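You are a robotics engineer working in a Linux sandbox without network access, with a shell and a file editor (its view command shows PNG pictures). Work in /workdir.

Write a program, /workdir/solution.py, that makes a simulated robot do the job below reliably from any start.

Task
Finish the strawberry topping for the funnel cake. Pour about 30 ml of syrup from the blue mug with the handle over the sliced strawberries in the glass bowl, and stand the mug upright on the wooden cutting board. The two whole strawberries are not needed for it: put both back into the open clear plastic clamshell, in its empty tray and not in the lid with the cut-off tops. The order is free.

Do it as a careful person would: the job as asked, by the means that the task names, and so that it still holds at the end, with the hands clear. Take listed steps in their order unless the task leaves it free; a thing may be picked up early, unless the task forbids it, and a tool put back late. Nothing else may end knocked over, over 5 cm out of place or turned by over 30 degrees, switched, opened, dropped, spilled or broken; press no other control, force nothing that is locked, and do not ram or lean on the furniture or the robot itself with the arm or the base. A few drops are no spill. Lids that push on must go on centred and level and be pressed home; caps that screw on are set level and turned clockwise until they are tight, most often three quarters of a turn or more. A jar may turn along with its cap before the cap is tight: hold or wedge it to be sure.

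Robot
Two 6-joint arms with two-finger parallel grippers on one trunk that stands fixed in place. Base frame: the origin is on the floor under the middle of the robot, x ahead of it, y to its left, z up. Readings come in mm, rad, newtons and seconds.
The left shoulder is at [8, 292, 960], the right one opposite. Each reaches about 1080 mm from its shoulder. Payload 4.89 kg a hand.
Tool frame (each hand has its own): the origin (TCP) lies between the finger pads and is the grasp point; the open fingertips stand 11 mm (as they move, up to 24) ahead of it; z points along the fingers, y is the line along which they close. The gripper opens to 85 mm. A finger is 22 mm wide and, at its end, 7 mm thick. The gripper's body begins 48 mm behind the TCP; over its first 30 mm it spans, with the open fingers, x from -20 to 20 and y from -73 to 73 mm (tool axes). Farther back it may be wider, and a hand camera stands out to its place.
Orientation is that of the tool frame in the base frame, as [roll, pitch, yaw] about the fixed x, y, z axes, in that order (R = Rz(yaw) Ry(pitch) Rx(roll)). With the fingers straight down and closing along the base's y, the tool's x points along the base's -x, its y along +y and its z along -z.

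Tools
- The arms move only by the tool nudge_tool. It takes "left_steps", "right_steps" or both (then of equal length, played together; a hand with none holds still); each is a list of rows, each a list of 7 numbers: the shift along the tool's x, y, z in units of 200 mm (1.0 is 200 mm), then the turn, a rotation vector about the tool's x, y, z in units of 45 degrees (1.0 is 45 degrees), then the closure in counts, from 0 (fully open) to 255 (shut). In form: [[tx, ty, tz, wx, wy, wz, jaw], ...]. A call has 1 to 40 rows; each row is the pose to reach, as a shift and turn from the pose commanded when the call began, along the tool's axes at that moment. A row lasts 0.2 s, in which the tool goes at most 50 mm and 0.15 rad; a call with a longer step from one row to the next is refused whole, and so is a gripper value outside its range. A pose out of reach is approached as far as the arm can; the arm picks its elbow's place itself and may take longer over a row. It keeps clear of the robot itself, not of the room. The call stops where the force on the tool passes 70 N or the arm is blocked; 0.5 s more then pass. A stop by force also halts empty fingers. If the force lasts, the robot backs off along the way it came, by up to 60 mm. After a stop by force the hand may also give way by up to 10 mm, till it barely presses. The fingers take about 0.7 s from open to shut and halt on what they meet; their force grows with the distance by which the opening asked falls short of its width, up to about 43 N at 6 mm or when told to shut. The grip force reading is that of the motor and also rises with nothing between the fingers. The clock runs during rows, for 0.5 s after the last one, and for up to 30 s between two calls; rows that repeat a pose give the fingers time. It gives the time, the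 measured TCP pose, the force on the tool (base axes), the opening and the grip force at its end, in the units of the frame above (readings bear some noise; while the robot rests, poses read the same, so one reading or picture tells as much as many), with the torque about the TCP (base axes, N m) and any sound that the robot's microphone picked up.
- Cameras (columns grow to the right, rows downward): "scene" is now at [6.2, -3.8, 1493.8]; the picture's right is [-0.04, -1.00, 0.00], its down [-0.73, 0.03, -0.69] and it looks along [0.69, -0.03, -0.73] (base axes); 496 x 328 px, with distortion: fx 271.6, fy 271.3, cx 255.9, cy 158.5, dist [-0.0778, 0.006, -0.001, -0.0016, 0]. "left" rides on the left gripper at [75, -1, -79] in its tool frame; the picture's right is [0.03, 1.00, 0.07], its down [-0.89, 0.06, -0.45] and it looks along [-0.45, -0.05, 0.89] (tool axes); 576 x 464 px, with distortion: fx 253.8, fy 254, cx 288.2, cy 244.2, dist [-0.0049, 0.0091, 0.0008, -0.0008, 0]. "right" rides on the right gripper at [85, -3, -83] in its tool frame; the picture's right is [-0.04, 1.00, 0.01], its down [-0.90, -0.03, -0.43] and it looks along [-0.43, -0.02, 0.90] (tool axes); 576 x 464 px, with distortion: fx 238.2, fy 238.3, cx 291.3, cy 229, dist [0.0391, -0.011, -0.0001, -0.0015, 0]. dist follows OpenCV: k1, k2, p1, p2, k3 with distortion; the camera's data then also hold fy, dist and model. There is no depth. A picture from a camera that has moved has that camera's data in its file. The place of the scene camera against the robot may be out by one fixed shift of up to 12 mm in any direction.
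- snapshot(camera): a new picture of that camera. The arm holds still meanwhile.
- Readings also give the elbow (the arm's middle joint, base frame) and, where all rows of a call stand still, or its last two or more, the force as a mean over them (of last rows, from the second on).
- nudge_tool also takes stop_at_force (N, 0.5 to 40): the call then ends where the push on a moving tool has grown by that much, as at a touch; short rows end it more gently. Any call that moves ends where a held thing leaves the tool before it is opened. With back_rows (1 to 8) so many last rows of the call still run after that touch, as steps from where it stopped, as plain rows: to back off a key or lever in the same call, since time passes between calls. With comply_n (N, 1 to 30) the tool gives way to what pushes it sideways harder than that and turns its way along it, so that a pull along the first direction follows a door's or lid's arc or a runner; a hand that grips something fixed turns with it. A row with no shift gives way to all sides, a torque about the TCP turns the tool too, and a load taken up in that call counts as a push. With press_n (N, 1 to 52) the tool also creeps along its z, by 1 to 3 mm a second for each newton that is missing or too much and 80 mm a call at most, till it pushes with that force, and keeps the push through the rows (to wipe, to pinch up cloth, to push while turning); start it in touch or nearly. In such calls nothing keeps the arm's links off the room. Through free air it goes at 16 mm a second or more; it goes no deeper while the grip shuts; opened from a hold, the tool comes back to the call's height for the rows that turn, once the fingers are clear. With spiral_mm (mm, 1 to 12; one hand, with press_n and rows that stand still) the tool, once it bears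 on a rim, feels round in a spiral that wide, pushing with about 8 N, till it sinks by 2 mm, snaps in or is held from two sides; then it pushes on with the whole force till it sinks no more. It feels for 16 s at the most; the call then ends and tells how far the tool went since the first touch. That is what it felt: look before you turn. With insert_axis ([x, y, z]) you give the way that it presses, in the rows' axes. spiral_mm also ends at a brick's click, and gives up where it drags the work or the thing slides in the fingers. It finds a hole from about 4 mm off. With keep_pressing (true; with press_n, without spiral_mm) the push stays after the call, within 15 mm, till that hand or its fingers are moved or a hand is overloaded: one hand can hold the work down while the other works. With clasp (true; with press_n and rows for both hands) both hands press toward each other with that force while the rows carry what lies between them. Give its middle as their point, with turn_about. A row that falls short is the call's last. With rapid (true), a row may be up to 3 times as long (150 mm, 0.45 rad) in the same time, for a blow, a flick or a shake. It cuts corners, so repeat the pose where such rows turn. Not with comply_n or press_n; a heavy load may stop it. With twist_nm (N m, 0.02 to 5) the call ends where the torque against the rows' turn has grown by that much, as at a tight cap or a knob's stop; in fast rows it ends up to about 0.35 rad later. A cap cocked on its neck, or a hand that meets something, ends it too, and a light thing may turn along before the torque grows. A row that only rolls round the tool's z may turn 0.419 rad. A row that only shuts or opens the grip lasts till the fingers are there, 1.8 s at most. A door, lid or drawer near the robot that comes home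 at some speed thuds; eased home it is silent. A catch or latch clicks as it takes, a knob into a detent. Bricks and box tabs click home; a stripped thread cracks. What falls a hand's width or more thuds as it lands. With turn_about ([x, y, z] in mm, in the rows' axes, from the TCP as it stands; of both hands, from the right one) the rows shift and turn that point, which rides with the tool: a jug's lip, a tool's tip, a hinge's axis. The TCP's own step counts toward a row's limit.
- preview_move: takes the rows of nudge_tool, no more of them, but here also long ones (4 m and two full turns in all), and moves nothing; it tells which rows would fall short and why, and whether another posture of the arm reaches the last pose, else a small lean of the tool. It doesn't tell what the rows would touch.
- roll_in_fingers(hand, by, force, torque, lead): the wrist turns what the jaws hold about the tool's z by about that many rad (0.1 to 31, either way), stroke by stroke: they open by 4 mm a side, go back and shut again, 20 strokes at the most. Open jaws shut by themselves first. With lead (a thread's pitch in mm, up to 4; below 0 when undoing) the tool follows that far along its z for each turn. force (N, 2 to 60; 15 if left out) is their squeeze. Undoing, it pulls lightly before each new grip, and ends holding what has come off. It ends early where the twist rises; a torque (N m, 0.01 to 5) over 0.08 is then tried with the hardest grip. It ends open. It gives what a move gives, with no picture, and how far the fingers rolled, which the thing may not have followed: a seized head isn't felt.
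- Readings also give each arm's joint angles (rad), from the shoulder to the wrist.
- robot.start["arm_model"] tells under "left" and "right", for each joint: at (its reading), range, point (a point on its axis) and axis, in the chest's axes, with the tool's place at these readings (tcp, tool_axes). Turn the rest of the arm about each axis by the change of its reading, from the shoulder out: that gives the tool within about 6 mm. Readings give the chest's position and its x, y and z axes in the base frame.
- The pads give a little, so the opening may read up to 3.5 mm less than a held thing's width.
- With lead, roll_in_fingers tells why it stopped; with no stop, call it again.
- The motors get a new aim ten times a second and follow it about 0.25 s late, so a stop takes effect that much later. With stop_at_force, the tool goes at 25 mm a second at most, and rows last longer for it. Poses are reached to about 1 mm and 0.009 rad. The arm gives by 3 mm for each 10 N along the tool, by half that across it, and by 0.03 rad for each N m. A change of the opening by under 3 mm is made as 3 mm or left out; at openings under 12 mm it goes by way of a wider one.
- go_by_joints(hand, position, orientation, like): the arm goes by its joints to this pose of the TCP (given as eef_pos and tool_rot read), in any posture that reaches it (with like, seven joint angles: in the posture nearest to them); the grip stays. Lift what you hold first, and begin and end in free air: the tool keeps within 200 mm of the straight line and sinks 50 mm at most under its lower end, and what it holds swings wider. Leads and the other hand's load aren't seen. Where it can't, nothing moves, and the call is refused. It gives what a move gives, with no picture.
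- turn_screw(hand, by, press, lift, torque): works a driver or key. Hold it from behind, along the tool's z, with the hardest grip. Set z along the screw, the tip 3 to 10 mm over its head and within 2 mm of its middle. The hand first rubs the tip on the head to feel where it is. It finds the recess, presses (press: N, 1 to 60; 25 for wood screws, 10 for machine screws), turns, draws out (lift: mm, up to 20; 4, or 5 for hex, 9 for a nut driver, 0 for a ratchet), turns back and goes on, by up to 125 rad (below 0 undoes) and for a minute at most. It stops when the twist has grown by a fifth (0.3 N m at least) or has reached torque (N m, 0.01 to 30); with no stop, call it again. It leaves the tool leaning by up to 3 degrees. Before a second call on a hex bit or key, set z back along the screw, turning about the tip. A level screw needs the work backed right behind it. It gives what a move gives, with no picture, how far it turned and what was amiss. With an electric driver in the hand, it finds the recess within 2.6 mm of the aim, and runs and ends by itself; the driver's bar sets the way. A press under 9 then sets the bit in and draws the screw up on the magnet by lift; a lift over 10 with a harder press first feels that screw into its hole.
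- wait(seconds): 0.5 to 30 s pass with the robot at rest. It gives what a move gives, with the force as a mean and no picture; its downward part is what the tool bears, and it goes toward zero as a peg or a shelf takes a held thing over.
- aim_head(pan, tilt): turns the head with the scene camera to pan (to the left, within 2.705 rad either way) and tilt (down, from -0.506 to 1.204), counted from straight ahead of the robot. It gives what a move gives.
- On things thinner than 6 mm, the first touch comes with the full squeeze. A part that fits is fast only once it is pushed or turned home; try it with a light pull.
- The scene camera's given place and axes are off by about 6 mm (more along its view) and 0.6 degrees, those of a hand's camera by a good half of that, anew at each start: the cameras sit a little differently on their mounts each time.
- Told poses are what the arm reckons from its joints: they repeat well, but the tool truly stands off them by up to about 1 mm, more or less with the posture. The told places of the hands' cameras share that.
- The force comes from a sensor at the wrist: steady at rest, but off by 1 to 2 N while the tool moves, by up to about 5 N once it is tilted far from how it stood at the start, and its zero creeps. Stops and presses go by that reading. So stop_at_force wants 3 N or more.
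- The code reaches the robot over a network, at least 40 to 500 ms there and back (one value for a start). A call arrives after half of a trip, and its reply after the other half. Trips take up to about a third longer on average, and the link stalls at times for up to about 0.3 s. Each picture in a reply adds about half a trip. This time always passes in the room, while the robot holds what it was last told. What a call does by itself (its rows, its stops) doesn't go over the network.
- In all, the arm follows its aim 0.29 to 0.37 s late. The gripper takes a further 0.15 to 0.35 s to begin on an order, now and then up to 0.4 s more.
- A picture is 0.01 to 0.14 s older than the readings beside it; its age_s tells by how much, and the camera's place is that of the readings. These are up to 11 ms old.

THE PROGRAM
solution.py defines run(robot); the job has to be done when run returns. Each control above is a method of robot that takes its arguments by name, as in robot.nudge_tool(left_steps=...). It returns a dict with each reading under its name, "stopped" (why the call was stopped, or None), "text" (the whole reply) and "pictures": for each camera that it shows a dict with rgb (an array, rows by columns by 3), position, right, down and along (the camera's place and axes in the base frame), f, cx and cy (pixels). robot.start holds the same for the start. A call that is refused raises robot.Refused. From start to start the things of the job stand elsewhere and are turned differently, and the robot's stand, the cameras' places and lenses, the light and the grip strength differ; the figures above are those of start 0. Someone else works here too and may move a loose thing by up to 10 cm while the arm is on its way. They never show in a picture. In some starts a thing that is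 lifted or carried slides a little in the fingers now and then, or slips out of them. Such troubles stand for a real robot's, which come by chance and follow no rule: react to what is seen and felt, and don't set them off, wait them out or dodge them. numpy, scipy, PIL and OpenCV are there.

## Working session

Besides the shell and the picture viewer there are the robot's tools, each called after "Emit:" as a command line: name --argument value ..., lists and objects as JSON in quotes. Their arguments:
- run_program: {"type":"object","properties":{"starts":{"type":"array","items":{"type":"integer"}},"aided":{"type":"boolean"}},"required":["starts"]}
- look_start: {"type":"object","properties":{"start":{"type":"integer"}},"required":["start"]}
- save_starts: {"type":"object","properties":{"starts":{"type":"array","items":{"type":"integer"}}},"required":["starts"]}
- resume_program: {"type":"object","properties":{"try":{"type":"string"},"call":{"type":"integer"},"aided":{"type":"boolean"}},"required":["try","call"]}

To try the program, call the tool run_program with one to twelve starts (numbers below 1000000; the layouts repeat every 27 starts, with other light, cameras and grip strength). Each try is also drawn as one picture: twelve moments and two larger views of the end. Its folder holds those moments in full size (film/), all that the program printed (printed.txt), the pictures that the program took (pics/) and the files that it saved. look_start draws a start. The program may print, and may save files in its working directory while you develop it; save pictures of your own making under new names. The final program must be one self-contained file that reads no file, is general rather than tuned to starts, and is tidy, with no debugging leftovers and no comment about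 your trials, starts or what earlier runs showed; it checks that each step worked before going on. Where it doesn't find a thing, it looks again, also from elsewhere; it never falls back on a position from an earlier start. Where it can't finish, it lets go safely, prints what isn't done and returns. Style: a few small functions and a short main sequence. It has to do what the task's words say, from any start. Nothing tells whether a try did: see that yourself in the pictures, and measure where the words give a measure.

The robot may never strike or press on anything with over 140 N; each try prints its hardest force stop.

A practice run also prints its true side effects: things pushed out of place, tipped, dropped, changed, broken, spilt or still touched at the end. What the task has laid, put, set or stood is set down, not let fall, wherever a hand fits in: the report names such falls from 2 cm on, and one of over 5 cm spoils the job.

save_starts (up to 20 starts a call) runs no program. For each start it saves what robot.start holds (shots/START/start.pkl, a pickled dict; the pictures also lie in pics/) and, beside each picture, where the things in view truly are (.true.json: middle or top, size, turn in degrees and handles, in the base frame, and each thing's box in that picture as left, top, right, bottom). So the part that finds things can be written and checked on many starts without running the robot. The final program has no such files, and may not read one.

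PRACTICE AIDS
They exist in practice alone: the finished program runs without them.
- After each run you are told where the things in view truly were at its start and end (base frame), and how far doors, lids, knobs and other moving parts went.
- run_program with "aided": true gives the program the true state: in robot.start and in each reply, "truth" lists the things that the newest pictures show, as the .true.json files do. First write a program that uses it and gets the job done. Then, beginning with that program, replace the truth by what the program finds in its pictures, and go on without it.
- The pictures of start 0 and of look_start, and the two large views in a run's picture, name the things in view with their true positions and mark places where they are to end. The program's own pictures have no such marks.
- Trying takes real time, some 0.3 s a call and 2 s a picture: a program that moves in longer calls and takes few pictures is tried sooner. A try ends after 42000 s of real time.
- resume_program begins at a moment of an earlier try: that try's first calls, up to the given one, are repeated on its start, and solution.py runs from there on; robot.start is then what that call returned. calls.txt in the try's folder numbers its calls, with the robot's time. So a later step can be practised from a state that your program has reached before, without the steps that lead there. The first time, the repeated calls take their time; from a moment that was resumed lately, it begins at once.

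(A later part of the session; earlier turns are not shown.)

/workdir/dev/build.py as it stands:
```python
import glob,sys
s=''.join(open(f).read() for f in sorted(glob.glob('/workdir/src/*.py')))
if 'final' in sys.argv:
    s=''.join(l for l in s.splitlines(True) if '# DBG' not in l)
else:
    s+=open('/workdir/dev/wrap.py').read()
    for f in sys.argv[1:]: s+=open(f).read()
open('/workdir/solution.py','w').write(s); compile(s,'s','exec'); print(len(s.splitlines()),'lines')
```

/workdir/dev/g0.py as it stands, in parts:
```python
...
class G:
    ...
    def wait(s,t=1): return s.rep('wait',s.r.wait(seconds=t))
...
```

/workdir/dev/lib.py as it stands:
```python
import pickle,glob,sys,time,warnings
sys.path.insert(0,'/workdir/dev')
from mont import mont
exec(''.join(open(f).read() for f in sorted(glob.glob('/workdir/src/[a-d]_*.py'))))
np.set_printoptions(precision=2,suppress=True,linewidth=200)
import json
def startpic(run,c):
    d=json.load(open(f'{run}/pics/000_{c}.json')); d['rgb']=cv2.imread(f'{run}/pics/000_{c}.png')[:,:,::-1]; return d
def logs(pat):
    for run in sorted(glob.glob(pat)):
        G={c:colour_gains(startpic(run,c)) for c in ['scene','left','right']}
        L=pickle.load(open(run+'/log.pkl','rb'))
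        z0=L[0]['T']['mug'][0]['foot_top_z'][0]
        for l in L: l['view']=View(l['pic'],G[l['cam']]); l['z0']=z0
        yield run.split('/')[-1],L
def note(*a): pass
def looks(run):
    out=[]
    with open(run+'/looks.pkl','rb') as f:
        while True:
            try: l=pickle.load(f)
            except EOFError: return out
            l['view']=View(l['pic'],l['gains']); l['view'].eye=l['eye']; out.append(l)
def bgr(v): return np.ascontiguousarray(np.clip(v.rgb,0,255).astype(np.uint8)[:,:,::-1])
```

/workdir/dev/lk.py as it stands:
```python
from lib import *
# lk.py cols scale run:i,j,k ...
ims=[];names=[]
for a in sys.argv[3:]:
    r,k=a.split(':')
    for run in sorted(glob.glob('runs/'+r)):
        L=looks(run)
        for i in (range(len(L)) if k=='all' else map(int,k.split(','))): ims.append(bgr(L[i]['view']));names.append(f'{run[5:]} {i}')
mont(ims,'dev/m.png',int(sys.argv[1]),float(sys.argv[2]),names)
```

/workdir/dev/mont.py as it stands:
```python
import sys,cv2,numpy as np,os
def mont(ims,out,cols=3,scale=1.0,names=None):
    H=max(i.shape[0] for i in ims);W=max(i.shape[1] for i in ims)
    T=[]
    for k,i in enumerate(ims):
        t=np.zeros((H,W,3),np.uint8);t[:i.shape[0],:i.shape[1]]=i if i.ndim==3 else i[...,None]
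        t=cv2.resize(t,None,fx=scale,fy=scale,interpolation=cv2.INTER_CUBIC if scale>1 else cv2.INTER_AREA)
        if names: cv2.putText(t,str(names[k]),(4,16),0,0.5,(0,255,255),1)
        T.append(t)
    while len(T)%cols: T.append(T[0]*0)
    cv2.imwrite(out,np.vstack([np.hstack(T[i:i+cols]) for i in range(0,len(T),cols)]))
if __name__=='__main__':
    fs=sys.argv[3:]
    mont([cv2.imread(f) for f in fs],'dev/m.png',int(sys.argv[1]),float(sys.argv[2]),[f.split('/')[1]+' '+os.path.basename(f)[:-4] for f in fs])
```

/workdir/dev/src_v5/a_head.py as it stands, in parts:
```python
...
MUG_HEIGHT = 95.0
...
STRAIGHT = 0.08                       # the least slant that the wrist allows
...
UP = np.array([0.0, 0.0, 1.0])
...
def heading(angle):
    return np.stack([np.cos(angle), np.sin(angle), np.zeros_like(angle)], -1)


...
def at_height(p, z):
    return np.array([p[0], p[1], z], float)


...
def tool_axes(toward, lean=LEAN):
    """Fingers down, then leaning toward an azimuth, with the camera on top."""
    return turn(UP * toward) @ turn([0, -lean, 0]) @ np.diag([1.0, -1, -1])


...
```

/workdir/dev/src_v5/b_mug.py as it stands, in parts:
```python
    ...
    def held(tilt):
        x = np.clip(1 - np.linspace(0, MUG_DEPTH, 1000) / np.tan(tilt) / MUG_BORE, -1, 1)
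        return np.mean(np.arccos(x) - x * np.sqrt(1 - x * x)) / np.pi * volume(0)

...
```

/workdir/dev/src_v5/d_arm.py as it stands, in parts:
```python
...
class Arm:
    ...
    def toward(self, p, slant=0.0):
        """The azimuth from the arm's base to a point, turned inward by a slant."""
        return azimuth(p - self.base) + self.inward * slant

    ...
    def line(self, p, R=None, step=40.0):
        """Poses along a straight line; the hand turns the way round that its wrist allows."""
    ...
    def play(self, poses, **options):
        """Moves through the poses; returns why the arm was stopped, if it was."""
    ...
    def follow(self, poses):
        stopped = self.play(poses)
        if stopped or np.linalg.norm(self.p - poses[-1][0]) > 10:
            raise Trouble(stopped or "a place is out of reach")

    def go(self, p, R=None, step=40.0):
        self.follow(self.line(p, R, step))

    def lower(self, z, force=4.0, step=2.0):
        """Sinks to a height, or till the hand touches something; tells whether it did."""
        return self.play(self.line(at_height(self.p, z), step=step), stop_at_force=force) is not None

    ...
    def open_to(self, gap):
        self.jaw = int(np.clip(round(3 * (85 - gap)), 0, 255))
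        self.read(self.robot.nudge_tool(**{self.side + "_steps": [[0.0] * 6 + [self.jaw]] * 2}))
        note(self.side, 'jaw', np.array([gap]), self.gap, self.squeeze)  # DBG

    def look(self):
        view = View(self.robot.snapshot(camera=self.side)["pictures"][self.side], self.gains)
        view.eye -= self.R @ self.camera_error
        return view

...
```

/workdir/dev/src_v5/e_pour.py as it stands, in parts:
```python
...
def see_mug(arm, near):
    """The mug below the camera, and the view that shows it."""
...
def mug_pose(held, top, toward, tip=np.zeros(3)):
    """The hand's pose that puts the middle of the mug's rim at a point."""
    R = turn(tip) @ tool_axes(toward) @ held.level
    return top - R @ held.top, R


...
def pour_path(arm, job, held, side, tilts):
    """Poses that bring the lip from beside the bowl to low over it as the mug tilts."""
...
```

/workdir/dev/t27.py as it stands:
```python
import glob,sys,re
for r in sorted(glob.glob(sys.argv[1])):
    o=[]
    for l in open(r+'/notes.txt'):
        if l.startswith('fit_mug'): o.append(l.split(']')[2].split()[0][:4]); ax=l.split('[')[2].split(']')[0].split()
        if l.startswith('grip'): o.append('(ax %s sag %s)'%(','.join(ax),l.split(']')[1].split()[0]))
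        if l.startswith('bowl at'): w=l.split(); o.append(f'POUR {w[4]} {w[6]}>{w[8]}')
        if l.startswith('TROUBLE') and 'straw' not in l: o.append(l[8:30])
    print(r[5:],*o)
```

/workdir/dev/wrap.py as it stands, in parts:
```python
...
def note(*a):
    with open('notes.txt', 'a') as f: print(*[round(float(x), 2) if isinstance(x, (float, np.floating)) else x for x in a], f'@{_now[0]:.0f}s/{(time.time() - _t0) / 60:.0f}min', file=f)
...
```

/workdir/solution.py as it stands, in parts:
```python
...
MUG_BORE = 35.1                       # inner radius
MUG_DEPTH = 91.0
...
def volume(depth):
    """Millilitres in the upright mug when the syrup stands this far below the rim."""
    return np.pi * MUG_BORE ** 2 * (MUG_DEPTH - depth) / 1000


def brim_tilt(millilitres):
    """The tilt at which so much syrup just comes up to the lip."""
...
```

View /workdir/runs/027_start190/film.png

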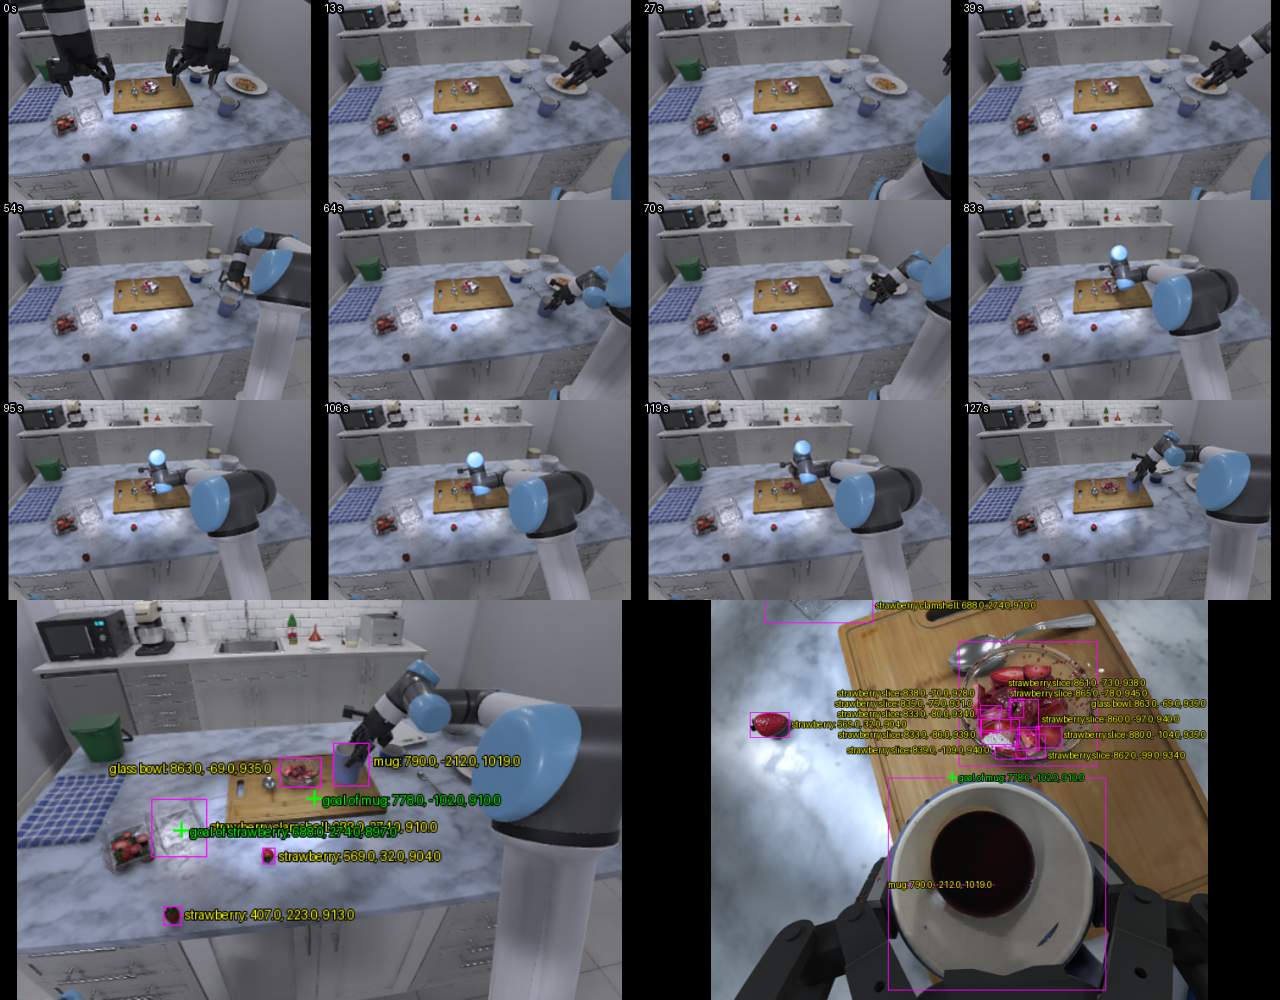

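```bash
cd /workdir && grep -n "ready, tilt =\|POUR_STEP\|MUG_DEPTH =\|back = " runs/015_start54/solution.py && python3 dev/t27.py 'runs/015*' | cut -c1-200 && cat > dev/t42.py <<'E'
from lib import *
TT=np.radians(np.arange(30,80,0.25))
def heldv(t):
    x=np.clip(1-np.linspace(0,MUG_DEPTH,1000)/np.tan(t)/MUG_BORE,-1,1); return np.mean(np.arccos(x)-x*np.sqrt(1-x*x))/np.pi*volume(0)
HV=np.array([heldv(t) for t in TT])
def sim(V0,ts,th,k,n,v0):
    V=V0
    for e in np.interp(np.interp(np.arange(ts[0],ts[-1],0.05),ts,th),TT,HV): V-=0.05*k*10*(max(V-e-v0,0)/10)**n
    return V0-V
def rows(T):
    ts=np.arange(len(T))*0.2+0.9*(np.arange(len(T))//40); return ts,np.array(T)
D=[]
for run in sorted(glob.glob('runs/015*')+glob.glob('runs/025*')+glob.glob('runs/027*')):
    before=[];after=[];on=0;S=[];sag=0
    for l in open(run+'/notes.txt'):
        w=l.split()
        if w[0]=='fit_mug': (after if on else before).append(float(l.split(']')[2].split()[0]))
        if w[0]=='grip': sag=max(sag,abs(float(l.split(']')[1].split()[0])))
        if l.startswith('bowl at'): on+=1; brim,tilt=np.radians([float(w[6]),float(w[8])])
        if w[0]=='SNAP': on=1; S.append((float(w[3][1:].split('s')[0]),float(w[2]))); mode=w[1]
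        if w[0]=='POURED': full=float(w[1])+volume(after[-1])
    if on!=1 or sag>1.2: continue
    if S:
        brim=brim_tilt(full); tilt=brim_tilt(full-(18 if mode=='C' else 30))+0.01
        ts=[];th=[]
        for (t0,f0),(t1,f1) in zip(S,S[1:]): ts+=[t0+0.2,t0+0.8]; th+=[f0,f1]
        ts=np.maximum.accumulate(ts); th=brim+np.array(th)*(tilt-brim)
    else:
        mode=run[5:8]; ready=brim-.15
        ts,th=rows([*np.arange(ready,brim-.03,.015),*np.arange(brim-.03,tilt,.003),*[tilt]*16,*np.arange(tilt,ready,-.02)])
    V0=volume(np.mean(before[:9])); got=V0-volume(np.mean(after[:2]))
    D.append((run[5:],mode,V0,ts,th,got))
if __name__=='__main__':
  for n in (1,1.5,2,3):
    f=least_squares(lambda x:[sim(V0,ts,th,np.exp(x[0]),n,x[1])-got for _,_,V0,ts,th,got in D],[-1,0],diff_step=None)
    k,v0=np.exp(f.x[0]),f.x[1]
    print(n,k,v0,f.fun.std(),{m:round(np.mean([e for e,d in zip(f.fun,D) if d[1]==m]),1) for m in ('015','025','A','B','C')})
    V0=135;brim=brim_tilt(V0)
    for step,off,hold in((.015,.01,20),(.015,.02,14),(.03,.03,8),(.03,.045,6),(.03,.06,4)):
        t=brim_tilt(V0-30)+off
        print('   ',step,off,hold,round(sim(V0,*rows([*np.arange(brim-.15,t,step),*[t]*hold,*np.arange(t,brim-.15,-.04)]),k,n,v0),1),end='')
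    print()
E
python3 dev/t42.py
```

```text
24:MUG_DEPTH = 88.0
44:POUR_STEP = 0.003                     # tilt in each row while the syrup runs
692:    ready, tilt = brim - 0.15, brim_tilt(job.full - POUR_ML) + 0.003 + 0.008 * job.portions
700:    back = path(*np.arange(tilt, ready, -0.02), *np.linspace(ready, 0, 16))
706:        arm.follow(path(*np.arange(ready, brim - 0.03, 0.015), *np.arange(brim - 0.03, tilt, POUR_STEP), *[tilt] * 12))
015_start111 51.6 51.7 52.3 51.7 52.0 52.3 52.2 52.0 (ax 0.3,-0.2 sag -0.16) 52.1 (ax 0.2,-0.3 sag -0.09) POUR 1.01 56.3>61.46 60.0 (ax -0.2,0.1 sag 0.03) 59.9
015_start114 60.7 60.5 61.1 61.1 61.2 61.6 61.5 61.9 (ax 0.,-0.3 sag -0.23) 61.8 (ax 0.2,-0.2 sag -0.24) POUR 1.01 62.16>67.93 72.1 (ax -0.2,0.4 sag -0.01) 70.6
015_start116 51.3 51.5 51.3 51.1 51.1 50.4 51.2 51.4 (ax 0.2,0.1 sag 0.13) 50.7 (ax 0.4,-0.1 sag 0.46) POUR 1.01 55.96>61.1 59.3 (ax -0.3,0. sag 0.26) 59.2
015_start122 58.0 57.8 58.2 57.9 57.7 58.6 58.5 the mug is not where i 57.8 57.8 57.0 57.0 58.2 58.2 58.2 (ax -0.1,-0.3 sag 0.08) 57.4 (ax 0.,0.2 sag 0.44) POUR 1.01 59.85>65.34 66.8 (ax 0.3,-0.4 sag 
015_start123 57.8 57.9 57.1 56.5 56.6 57.2 57.2 57.3 (ax 0.1,-1.3 sag -1.5) 57.4 (ax 0.2,-1.4 sag -1.58) POUR 1.01 59.75>65.23 67.7 (ax -0.2,0.8 sag -1.47) 66.3
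015_start124 56.8 stopped in row 1 (left 57.1 56.0 55.8 55.9 54.9 54.8 54.9 (ax 0.3,-0.4 sag -0.01) 54.3 (ax 0.2,-0.2 sag 0.13) POUR 1.01 59.28>64.71 65.8 (ax 0.1,0.1 sag -0.05) 65.3
015_start54 53.7 54.0 54.1 53.8 53.8 54.3 54.2 54.0 (ax 1.,-0.5 sag -0.57) 53.9 (ax 0.8,-0.3 sag -0.57) POUR 1.01 57.62>62.89 61.0 (ax 0.6,-0.2 sag -0.22) 61.2
015_start61 50.0 stopped in row 1 (left 50.1 49.2 49.1 48.9 48.8 48.9 48.8 (ax -0.4,0.6 sag -0.22) 49.0 (ax -0.3,0.3 sag -0.26) POUR 1.01 54.88>59.95 57.3 (ax -1.1,-2.9 sag -3.78) 58.3
015_start64 55.0 55.7 55.6 55.7 55.8 55.7 55.6 55.6 (ax -0.,-1.3 sag -0.6) 55.6 (ax -0.2,-0.8 sag -0.47) POUR 1.01 58.79>64.16 62.8 (ax -0.4,-1.8 sag -1.38) 62.7
015_start66 50.6 50.3 50.6 50.8 50.7 50.2 50.3 50.6 (ax 0.3,0.4 sag -0.12) 50.5 (ax -0.1,0. sag -0.11) POUR 1.01 55.48>60.58 57.9 (ax 0.1,0.7 sag 0.05) 58.4
015_start67 61.6 60.6 60.0 60.0 60.0 60.2 59.9 59.7 (ax 0.2,-0.3 sag -0.11) 61.1 (ax -0.,-0.6 sag -0.38) POUR 1.01 61.77>67.49 67.2 (ax -1.4,-6. sag -5.84) 65.9 only 22 ml are poured  66.6 64.4 64.2 6
015_start82 54.2 54.1 54.0 54.0 54.0 54.4 54.6 54.4 (ax 0.3,0.2 sag 0.09) 54.6 (ax 0.5,-0.2 sag 0.03) POUR 1.01 57.67>62.94 62.8 (ax 0.1,-0. sag 0.22) 62.2
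1 0.3853340764308478 -1.1011856806724332 2.884651765135155 {'015': np.float64(-0.1), '025': np.float64(-0.1), 'A': np.float64(-0.1), 'B': np.float64(-1.0), 'C': np.float64(2.8)}
    0.015 0.01 20 29.2    0.015 0.02 14 28.4    0.03 0.03 8 23.4    0.03 0.045 6 24.3    0.03 0.06 4 22.9
1.5 0.3195158723083182 -2.8888100422666363 2.8885930486171256 {'015': np.float64(-0.1), '025': np.float64(-0.1), 'A': np.float64(-0.0), 'B': np.float64(-0.9), 'C': np.float64(2.7)}
    0.015 0.01 20 30.2    0.015 0.02 14 30.7    0.03 0.03 8 27.9    0.03 0.045 6 30.0    0.03 0.06 4 29.6
2 0.22222873006982713 -4.899768022511275 2.890562814983143 {'015': np.float64(-0.2), '025': np.float64(-0.2), 'A': np.float64(0.0), 'B': np.float64(-0.8), 'C': np.float64(2.8)}
    0.015 0.01 20 30.6    0.015 0.02 14 31.6    0.03 0.03 8 30.1    0.03 0.045 6 33.0    0.03 0.06 4 33.6
3 0.07606752677254723 -9.061250542422158 2.892853624707729 {'015': np.float64(-0.2), '025': np.float64(-0.2), 'A': np.float64(0.0), 'B': np.float64(-0.7), 'C': np.float64(2.8)}
    0.015 0.01 20 31.0    0.015 0.02 14 32.4    0.03 0.03 8 32.0    0.03 0.045 6 35.5    0.03 0.06 4 37.3
```

```bash
cd /workdir && cat > dev/x4.py <<'E'

STEP, OFF, HOLD = 0.015, 0.01, 20
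def pack_berries(arm, job):
    """(skipped)"""
def feel_counter(arm, spot):
    return [t['foot_top_z'][0] for t in arm.robot.start['truth'] if t['name'] == 'mug'][0]
def pour(arm, job, held):
    job.bowl = at_height((560, -200), job.bowl[2])
    brim = brim_tilt(job.syrup)
    ready, tilt = brim - 0.15, brim_tilt(job.full - 30) + OFF
    def path(*tilts): return pour_path(arm, job, held, np.radians(58), tilts)
    arm.go(*path(0)[0], step=20)
    arm.follow(path(*np.linspace(0, ready, 16)))
    arm.follow(path(*np.arange(ready, tilt, STEP), *[tilt] * HOLD, *np.arange(tilt, ready, -0.04)[1:], *np.linspace(ready, 0, 12)))
    m = see_mug(arm, arm.p + arm.R @ held.top)[0]
    print('FULL %.1f GAUGE %.1f AXIS %.1f' % (job.full, job.full - volume(m.depth), np.degrees(np.arccos(m.axis[2]))))
    arm.go(np.array([400, -700, 1300.]), step=30); arm.robot.aim_head(pan=2.5, tilt=-0.3)
    raise Enough
E
python3 dev/build.py dev/x4.py
```

```text
1042 lines
```

Emit:
run_program --starts '[189,190,191,193,196,197,198,199,202,204,205,114]' --aided true

```text
start 189: the program ran to its end; ended at 89 s after 50 calls; force stops 0; side effects: spilled 20 ml or g; mug is still touched; something was spilt; picture: runs/028_start189/film.png
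truly, at the start (base frame, mm): mug middle [547.0, -404.0, 950.0], turned -129.0 degrees; glass bowl middle [888.0, -92.0, 946.0], turned -89.0 degrees; cutting board top [802.0, -123.0, 920.0], turned -89.0 degrees; strawberry middle [598.0, 18.0, 915.0], turned -89.0 degrees; strawberry clamshell middle [1086.0, 354.0, 921.0], turned 104.0 degrees; strawberry middle [588.0, 357.0, 923.0], turned 79.0 degrees; strawberry slice middle [855.0, -132.0, 966.0], turned -120.0 degrees; strawberry slice middle [847.0, -90.0, 960.0], turned 1.0 degrees
truly, at the end (base frame, mm): mug middle [395.0, -717.0, 1277.0], turned -108.0 degrees; glass bowl middle [888.0, -92.0, 946.0], turned -89.0 degrees; cutting board top [802.0, -123.0, 920.0], turned -89.0 degrees; strawberry middle [598.0, 18.0, 915.0], turned -89.0 degrees; strawberry clamshell middle [1086.0, 354.0, 921.0], turned 104.0 degrees; strawberry middle [588.0, 357.0, 923.0], turned 79.0 degrees
truly, parts that move: top utensil unit drawer slides from 0 (shut) to 475 (open) mm: 0 at the start, 0 to 0 on the way, 0 at the end
FULL 123.7 GAUGE 36.0 AXIS 0.1
DEV GUARD stopped the run

start 190: the program ran to its end; ended at 155 s after 100 calls; force stops 0; side effects: spilled 21 ml or g; mug is still touched; something was spilt; picture: runs/028_start190/film.png
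truly, at the start (base frame, mm): mug middle [634.0, -481.0, 939.0], turned -90.0 degrees; glass bowl middle [863.0, -68.0, 935.0], turned -87.0 degrees; cutting board top [778.0, -102.0, 910.0], turned -87.0 degrees; strawberry middle [569.0, 32.0, 904.0], turned -87.0 degrees; strawberry clamshell middle [688.0, 274.0, 910.0], turned 116.0 degrees; strawberry middle [407.0, 223.0, 913.0], turned -158.0 degrees
truly, at the end (base frame, mm): mug middle [412.0, -713.0, 1276.0], turned -60.0 degrees; glass bowl middle [863.0, -68.0, 935.0], turned -87.0 degrees; cutting board top [778.0, -102.0, 910.0], turned -87.0 degrees; strawberry middle [569.0, 32.0, 904.0], turned -87.0 degrees; strawberry clamshell middle [688.0, 274.0, 910.0], turned 116.0 degrees; strawberry middle [407.0, 223.0, 913.0], turned -158.0 degrees; strawberry top middle [562.0, 383.0, 904.0], turned 99.0 degrees; strawberry top middle [586.0, 390.0, 913.0], turned 81.0 degrees
truly, parts that move: kitchen scale tare button slides from 0 (shut) to 2 (open) mm: -0 at the start, -0 to -0 on the way, -0 at the end; top utensil unit drawer slides from 0 (shut) to 475 (open) mm: 0 at the start, 0 to 0 on the way, 0 at the end; second utensil unit drawer slides from 0 (shut) to 475 (open) mm: 0 at the start, 0 to 0 on the way, 0 at the end
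Trouble: the mug slid in the fingers
FULL 124.6 GAUGE 31.3 AXIS 2.9
DEV GUARD stopped the run

start 191: the program ran to its end; ended at 88 s after 50 calls; force stops 0; side effects: spilled 25 ml or g; mug is still touched; something was spilt; picture: runs/028_start191/film.png
truly, at the start (base frame, mm): mug middle [414.0, -450.0, 944.0], turned 93.0 degrees; glass bowl middle [796.0, -201.0, 940.0], turned -97.0 degrees; cutting board top [706.0, -221.0, 914.0], turned -97.0 degrees; strawberry middle [522.0, -54.0, 909.0], turned -97.0 degrees; strawberry clamshell middle [1033.0, 179.0, 915.0], turned 19.0 degrees; strawberry middle [525.0, 52.0, 917.0], turned 3.0 degrees
truly, at the end (base frame, mm): mug middle [408.0, -682.0, 1277.0], turned 69.0 degrees; glass bowl middle [796.0, -201.0, 940.0], turned -97.0 degrees; cutting board top [706.0, -221.0, 914.0], turned -97.0 degrees; strawberry middle [522.0, -54.0, 909.0], turned -97.0 degrees; strawberry clamshell middle [1033.0, 179.0, 915.0], turned 19.0 degrees; strawberry middle [525.0, 52.0, 917.0], turned 3.0 degrees
truly, parts that move: top utensil unit drawer slides from 0 (shut) to 475 (open) mm: 0 at the start, 0 to 0 on the way, 0 at the end
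FULL 142.4 GAUGE 31.9 AXIS 0.7
DEV GUARD stopped the run

start 193: the program ran to its end; ended at 89 s after 50 calls; force stops 0; side effects: spilled 27 ml or g; mug is still touched; something was spilt; picture: runs/028_start193/film.png
truly, at the start (base frame, mm): mug middle [519.0, -262.0, 941.0], turned 169.0 degrees; glass bowl middle [819.0, -244.0, 936.0], turned -95.0 degrees; cutting board top [730.0, -265.0, 911.0], turned -95.0 degrees; strawberry middle [542.0, -104.0, 906.0], turned -95.0 degrees; strawberry clamshell middle [927.0, 220.0, 912.0], turned -133.0 degrees; strawberry middle [473.0, 27.0, 914.0], turned 144.0 degrees
truly, at the end (base frame, mm): mug middle [407.0, -683.0, 1277.0], turned 68.0 degrees; glass bowl middle [819.0, -244.0, 936.0], turned -95.0 degrees; cutting board top [730.0, -265.0, 911.0], turned -95.0 degrees; strawberry middle [542.0, -104.0, 906.0], turned -95.0 degrees; strawberry clamshell middle [927.0, 220.0, 912.0], turned -133.0 degrees; strawberry middle [473.0, 27.0, 914.0], turned 144.0 degrees
FULL 127.3 GAUGE 36.0 AXIS 0.3
DEV GUARD stopped the run

start 196: the program ran to its end; ended at 87 s after 50 calls; force stops 0; side effects: spilled 26 ml or g; mug is still touched; something was spilt; picture: runs/028_start196/film.png
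truly, at the start (base frame, mm): mug middle [560.0, -353.0, 940.0], turned -88.0 degrees; glass bowl middle [868.0, -82.0, 936.0], turned -89.0 degrees; cutting board top [782.0, -113.0, 911.0], turned -89.0 degrees; strawberry middle [577.0, 26.0, 905.0], turned -89.0 degrees; strawberry clamshell middle [683.0, 318.0, 911.0], turned 92.0 degrees; strawberry middle [715.0, 204.0, 914.0], turned -155.0 degrees
truly, at the end (base frame, mm): mug middle [407.0, -720.0, 1275.0], turned -74.0 degrees; glass bowl middle [868.0, -82.0, 936.0], turned -89.0 degrees; cutting board top [782.0, -113.0, 911.0], turned -89.0 degrees; strawberry middle [577.0, 26.0, 905.0], turned -89.0 degrees; strawberry clamshell middle [683.0, 318.0, 911.0], turned 92.0 degrees; strawberry middle [715.0, 204.0, 914.0], turned -155.0 degrees; strawberry top middle [614.0, 471.0, 903.0], turned 70.0 degrees; strawberry top middle [639.0, 466.0, 915.0], turned 55.0 degrees
truly, parts that move: top utensil unit drawer slides from 0 (shut) to 475 (open) mm: 0 at the start, 0 to 0 on the way, 0 at the end
FULL 164.7 GAUGE 32.9 AXIS 0.9
DEV GUARD stopped the run

start 197: the program ran to its end; ended at 82 s after 50 calls; force stops 0; side effects: spilled 24 ml or g; mug is still touched; something was spilt; picture: runs/028_start197/film.png
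truly, at the start (base frame, mm): mug middle [605.0, -447.0, 952.0], turned -27.0 degrees; glass bowl middle [868.0, -143.0, 948.0], turned -93.0 degrees; cutting board top [780.0, -168.0, 922.0], turned -93.0 degrees; strawberry middle [586.0, -13.0, 917.0], turned -93.0 degrees; strawberry clamshell middle [945.0, 225.0, 923.0], turned 10.0 degrees; strawberry middle [723.0, 133.0, 925.0], turned -145.0 degrees
truly, at the end (base frame, mm): mug middle [415.0, -691.0, 1272.0], turned 31.0 degrees; glass bowl middle [868.0, -143.0, 948.0], turned -93.0 degrees; cutting board top [780.0, -168.0, 922.0], turned -93.0 degrees; strawberry middle [586.0, -13.0, 917.0], turned -93.0 degrees; strawberry clamshell middle [945.0, 225.0, 923.0], turned 10.0 degrees; strawberry middle [723.0, 133.0, 925.0], turned -145.0 degrees
truly, parts that move: top utensil unit drawer slides from 0 (shut) to 475 (open) mm: 0 at the start, 0 to 0 on the way, 0 at the end
FULL 150.7 GAUGE 28.5 AXIS 0.8
DEV GUARD stopped the run

start 198: the program ran to its end; ended at 90 s after 50 calls; force stops 0; side effects: spilled 22 ml or g; mug is still touched; something was spilt; picture: runs/028_start198/film.png
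truly, at the start (base frame, mm): mug middle [473.0, -553.0, 952.0], turned -149.0 degrees; glass bowl middle [809.0, -204.0, 948.0], turned -92.0 degrees; cutting board top [722.0, -231.0, 922.0], turned -92.0 degrees; strawberry middle [525.0, -81.0, 917.0], turned -92.0 degrees; strawberry clamshell middle [988.0, 135.0, 923.0], turned 122.0 degrees; strawberry middle [691.0, 84.0, 925.0], turned 73.0 degrees
truly, at the end (base frame, mm): mug middle [395.0, -718.0, 1276.0], turned -109.0 degrees; glass bowl middle [809.0, -204.0, 948.0], turned -92.0 degrees; cutting board top [722.0, -231.0, 922.0], turned -92.0 degrees; strawberry middle [525.0, -81.0, 917.0], turned -92.0 degrees; strawberry clamshell middle [988.0, 135.0, 923.0], turned 122.0 degrees; strawberry middle [691.0, 84.0, 925.0], turned 73.0 degrees
truly, parts that move: top utensil unit drawer slides from 0 (shut) to 475 (open) mm: 0 at the start, 0 to 0 on the way, 0 at the end; second utensil unit drawer slides from 0 (shut) to 475 (open) mm: 0 at the start, 0 to 0 on the way, 0 at the end
FULL 143.6 GAUGE 31.9 AXIS 0.3
DEV GUARD stopped the run

start 199: the program ran to its end; ended at 86 s after 50 calls; force stops 0; side effects: spilled 26 ml or g; mug is still touched; something was spilt; picture: runs/028_start199/film.png
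truly, at the start (base frame, mm): mug middle [626.0, -268.0, 956.0], turned -54.0 degrees; glass bowl middle [909.0, -23.0, 952.0], turned -85.0 degrees; cutting board top [824.0, -60.0, 927.0], turned -85.0 degrees; strawberry middle [611.0, 67.0, 921.0], turned -85.0 degrees; strawberry clamshell middle [1095.0, 403.0, 927.0], turned -116.0 degrees; strawberry middle [514.0, 328.0, 929.0], turned 106.0 degrees
truly, at the end (base frame, mm): mug middle [409.0, -716.0, 1275.0], turned -62.0 degrees; glass bowl middle [909.0, -23.0, 952.0], turned -85.0 degrees; cutting board top [824.0, -60.0, 927.0], turned -85.0 degrees; strawberry middle [611.0, 67.0, 921.0], turned -85.0 degrees; strawberry clamshell middle [1095.0, 403.0, 927.0], turned -116.0 degrees; strawberry middle [514.0, 328.0, 929.0], turned 106.0 degrees
truly, parts that move: top utensil unit drawer slides from 0 (shut) to 475 (open) mm: 0 at the start, 0 to 0 on the way, 0 at the end
FULL 131.0 GAUGE 20.7 AXIS 1.4
DEV GUARD stopped the run

start 202: the program ran to its end; ended at 94 s after 56 calls; force stops 0; side effects: spilled 29 ml or g; mug is still touched; something was spilt; picture: runs/028_start202/film.png
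truly, at the start (base frame, mm): mug middle [574.0, -522.0, 954.0], turned -138.0 degrees; glass bowl middle [840.0, -111.0, 949.0], turned -84.0 degrees; cutting board top [756.0, -149.0, 924.0], turned -84.0 degrees; strawberry middle [541.0, -26.0, 919.0], turned -84.0 degrees; strawberry clamshell middle [894.0, 346.0, 925.0], turned 25.0 degrees; strawberry middle [485.0, 242.0, 927.0], turned -176.0 degrees; strawberry slice middle [810.0, -155.0, 970.0], turned -116.0 degrees; strawberry slice middle [799.0, -113.0, 964.0], turned 6.0 degrees; strawberry slice middle [808.0, -96.0, 962.0], turned 163.0 degrees; strawberry slice middle [832.0, -146.0, 964.0], turned 16.0 degrees; strawberry slice middle [824.0, -113.0, 960.0], turned 5.0 degrees; strawberry slice middle [836.0, -107.0, 966.0], turned -76.0 degrees; strawberry slice middle [820.0, -79.0, 956.0], turned -42.0 degrees; strawberry slice middle [852.0, -143.0, 961.0], turned -27.0 degrees; strawberry slice middle [837.0, -84.0, 963.0], turned 116.0 degrees; strawberry slice middle [856.0, -119.0, 966.0], turned 132.0 degrees
truly, at the end (base frame, mm): mug middle [395.0, -718.0, 1274.0], turned -103.0 degrees; glass bowl middle [840.0, -111.0, 949.0], turned -84.0 degrees; cutting board top [756.0, -149.0, 924.0], turned -84.0 degrees; strawberry middle [541.0, -26.0, 919.0], turned -84.0 degrees; strawberry clamshell middle [894.0, 346.0, 925.0], turned 25.0 degrees; strawberry middle [485.0, 242.0, 927.0], turned -176.0 degrees
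truly, parts that move: kitchen scale tare button slides from 0 (shut) to 2 (open) mm: -0 at the start, -0 to -0 on the way, -0 at the end; top utensil unit drawer slides from 0 (shut) to 475 (open) mm: 0 at the start, 0 to 0 on the way, 0 at the end; second utensil unit drawer slides from 0 (shut) to 475 (open) mm: 0 at the start, 0 to 0 on the way, 0 at the end
FULL 116.5 GAUGE 36.4 AXIS 0.8
DEV GUARD stopped the run

start 204: the program ran to its end; ended at 85 s after 50 calls; force stops 0; side effects: spilled 23 ml or g; mug is still touched; something was spilt; picture: runs/028_start204/film.png
truly, at the start (base frame, mm): mug middle [464.0, -487.0, 955.0], turned -179.0 degrees; glass bowl middle [820.0, -184.0, 951.0], turned -89.0 degrees; cutting board top [734.0, -214.0, 925.0], turned -89.0 degrees; strawberry middle [530.0, -72.0, 920.0], turned -89.0 degrees; strawberry clamshell middle [828.0, 155.0, 926.0], turned 93.0 degrees; strawberry middle [463.0, 103.0, 928.0], turned 83.0 degrees
truly, at the end (base frame, mm): mug middle [387.0, -711.0, 1277.0], turned -142.0 degrees; glass bowl middle [820.0, -184.0, 951.0], turned -89.0 degrees; cutting board top [734.0, -214.0, 925.0], turned -89.0 degrees; strawberry middle [530.0, -72.0, 920.0], turned -89.0 degrees; strawberry clamshell middle [828.0, 155.0, 926.0], turned 93.0 degrees; strawberry middle [463.0, 103.0, 928.0], turned 83.0 degrees
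truly, parts that move: top utensil unit drawer slides from 0 (shut) to 475 (open) mm: 0 at the start, 0 to 0 on the way, 0 at the end; kitchen scale tare button slides from 0 (shut) to 2 (open) mm: -0 at the start, -0 to -0 on the way, -0 at the end
FULL 144.5 GAUGE 29.4 AXIS 0.5
DEV GUARD stopped the run

start 205: the program ran to its end; ended at 108 s after 53 calls; force stops 0; side effects: spilled 32 ml or g; mug is still touched; something was spilt; picture: runs/028_start205/film.png
truly, at the start (base frame, mm): mug middle [637.0, -161.0, 945.0], turned -55.0 degrees; glass bowl middle [898.0, -70.0, 940.0], turned -84.0 degrees; cutting board top [815.0, -108.0, 915.0], turned -84.0 degrees; strawberry middle [599.0, 15.0, 910.0], turned -84.0 degrees; strawberry clamshell middle [979.0, 404.0, 916.0], turned 139.0 degrees; strawberry middle [791.0, 231.0, 918.0], turned -3.0 degrees
truly, at the end (base frame, mm): mug middle [408.0, -714.0, 1267.0], turned -75.0 degrees; glass bowl middle [898.0, -70.0, 940.0], turned -84.0 degrees; cutting board top [815.0, -108.0, 915.0], turned -84.0 degrees; strawberry middle [599.0, 15.0, 910.0], turned -84.0 degrees; strawberry clamshell middle [979.0, 404.0, 916.0], turned 139.0 degrees; strawberry middle [791.0, 231.0, 918.0], turned -3.0 degrees
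FULL 125.6 GAUGE 37.6 AXIS 1.1
DEV GUARD stopped the run

start 114: the program ran to its end; ended at 92 s after 53 calls; force stops 0; side effects: spilled 23 ml or g; mug is still touched; something was spilt; picture: runs/028_start114/film.png
truly, at the start (base frame, mm): mug middle [495.0, -182.0, 951.0], turned -175.0 degrees; glass bowl middle [868.0, -136.0, 947.0], turned -86.0 degrees; cutting board top [783.0, -171.0, 922.0], turned -86.0 degrees; strawberry middle [572.0, -40.0, 917.0], turned -86.0 degrees; strawberry clamshell middle [854.0, 290.0, 922.0], turned -101.0 degrees; strawberry middle [671.0, 219.0, 925.0], turned -112.0 degrees
truly, at the end (base frame, mm): mug middle [387.0, -710.0, 1276.0], turned -139.0 degrees; glass bowl middle [868.0, -136.0, 947.0], turned -86.0 degrees; cutting board top [783.0, -171.0, 922.0], turned -86.0 degrees; strawberry middle [572.0, -40.0, 917.0], turned -86.0 degrees; strawberry clamshell middle [854.0, 290.0, 922.0], turned -101.0 degrees; strawberry middle [671.0, 219.0, 925.0], turned -112.0 degrees
truly, parts that move: kitchen scale tare button slides from 0 (shut) to 2 (open) mm: -0 at the start, -0 to -0 on the way, -0 at the end
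FULL 116.4 GAUGE 31.4 AXIS 0.6
DEV GUARD stopped the run
```

```bash
cd /workdir && cat > dev/t43.py <<'E'
from lib import *
for r in sorted(glob.glob('runs/028*')+glob.glob('runs/024*')):
    T={}
    for k,l in enumerate(looks(r)[:6]):
        for t in l['truth']: T.setdefault(t['name'],(k,t))
    print(r[5:],[(n,k,t.get('centre',t.get('top')),t.get('yaw')) for n,(k,t) in T.items() if 'scale' in n or 'cup' in n or 'ramek' in n])
print(T.keys()); print([t for n,(k,t) in T.items() if 'scale' in n])
E
python3 dev/t43.py | cut -c1-420; python3 dev/lk.py 3 0.8 '028_start191:1' '028_start193:1' '024_start176:1'
```

```text
024_start162 []
024_start163 [('kitchen scale tare button', 3, [1117.0, -563.0, 911.0], None), ('kitchen scale', 3, [1183.0, -485.0, 901.0], -73.0)]
024_start164 []
024_start165 []
024_start167 []
024_start169 []
024_start171 []
024_start172 []
024_start173 []
024_start174 []
024_start176 []
024_start178 [('kitchen scale', 3, [1217.0, -511.0, 906.0], -42.0), ('kitchen scale tare button', 3, [1200.0, -611.0, 916.0], None)]
028_start114 [('kitchen scale tare button', 3, [1127.0, -548.0, 923.0], None), ('kitchen scale', 3, [1228.0, -558.0, 913.0], -128.0)]
028_start189 []
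028_start190 [('kitchen scale tare button', 3, [1117.0, -563.0, 911.0], None), ('kitchen scale', 3, [1183.0, -485.0, 901.0], -73.0)]
028_start191 []
028_start193 []
028_start196 []
028_start197 []
028_start198 []
028_start199 []
028_start202 [('kitchen scale tare button', 3, [1119.0, -606.0, 925.0], None)]
028_start204 []
028_start205 []
dict_keys(['mug', 'glass bowl', 'cutting board', 'strawberry', 'strawberry clamshell', 'strawberry slice'])
[]
```

View /workdir/dev/m.png

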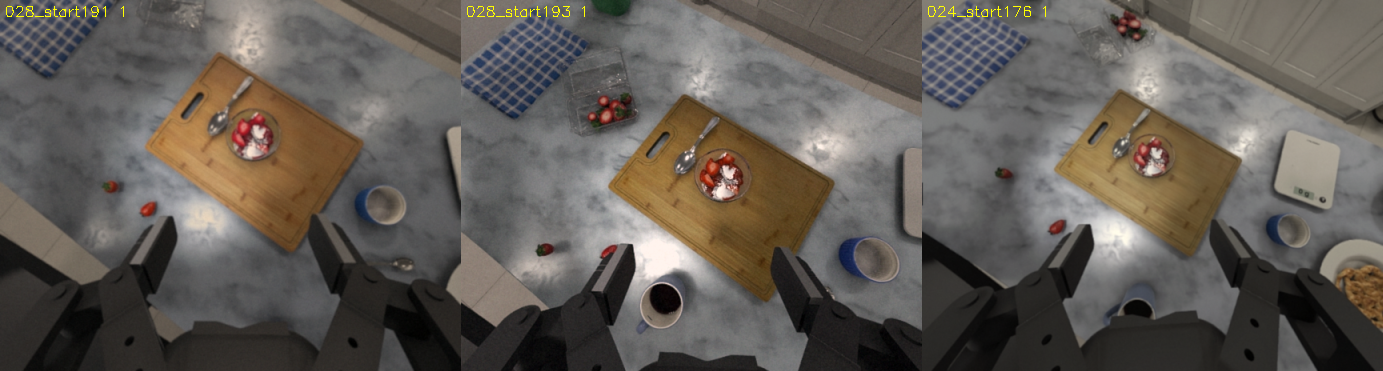

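```bash
cd /workdir && cat > dev/x5.py <<'E'

def pack_berries(arm, job):
    """(skipped)"""
def feel_counter(arm, spot):
    return [t['foot_top_z'][0] for t in arm.robot.start['truth'] if t['name'] == 'mug'][0]
def pour(arm, job, held):
    robot = arm.robot
    plan = [[30], [30, 30, 30], [30, 999], [15], [30, 30]][int(robot.start['pictures']['right']['f'] * 10) % 5]
    job.bowl = at_height((560, -200), job.bowl[2])
    high = job.counter + 210
    arm.go(at_height(arm.p, high), step=20)
    p = np.array([930, -540, high]); arm.go(p, tool_axes(arm.toward(p, STRAIGHT)), step=20)
    s = [t for t in robot.snapshot(camera='right')['truth'] if t['name'] == 'kitchen scale'][0]
    c = np.array(s['centre']); toward = arm.toward(c, STRAIGHT)
    top = at_height(c - 25 * heading(arm.toward(c)), s['foot_top_z'][1] + MUG_HEIGHT)
    note('scale', s)
    def weigh(n):
        p, R = mug_pose(held, top, toward)
        arm.go(at_height(arm.p, high), step=20)
        arm.play(arm.line(at_height(p - 30 * heading(toward), high - 30), R, 20))
        arm.go(p + 25 * UP, R, step=10)
        arm.rest = p, R
        arm.lower(p[2] - 10, step=1.5); q = arm.p
        arm.open_to(85); robot.wait(seconds=2)
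        a = arm.look()
        arm.go(q + 60 * UP - 8 * heading(toward), step=12)
        m, b = see_mug(arm, top)
        cv2.imwrite(f'w{n}.png', np.clip(np.hstack([a.rgb, b.rgb]), 0, 255).astype(np.uint8)[:, :, ::-1])
        print('LEVEL %.1f' % volume(m.depth), end='; ')
        arm.go(q + 45 * UP, step=12); arm.go(q + 1 * UP, step=8); arm.open_to(0)
        arm.go(q + 25 * UP, step=6)
        arm.play(arm.line(at_height(p - 30 * heading(toward), high - 30), R, 20))
        arm.go(at_height(p - 300 * heading(toward), high), step=20)
    print('PLAN', plan, 'FULL %.1f' % job.full, end='; ')
    weigh(0)
    for n, ml in enumerate(plan):
        brim = brim_tilt(job.syrup)
        ready, tilt = brim - 0.15, brim_tilt(job.syrup - ml) + 0.01 if ml < 900 else 1.7
        def path(*tilts): return pour_path(arm, job, held, np.radians(58), tilts)
        arm.go(*path(0)[0], step=20)
        arm.follow(path(*np.linspace(0, ready, 16)))
        arm.play(path(*np.arange(ready, tilt, 0.015), *[tilt] * 20, *np.arange(tilt, ready, -0.04)[1:], *np.linspace(ready, 0, 12)))
        job.syrup -= ml
        try: weigh(n + 1)
        except Trouble as e: print(e); break
    raise Enough
E
python3 dev/build.py dev/x5.py
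```

```text
1070 lines
```

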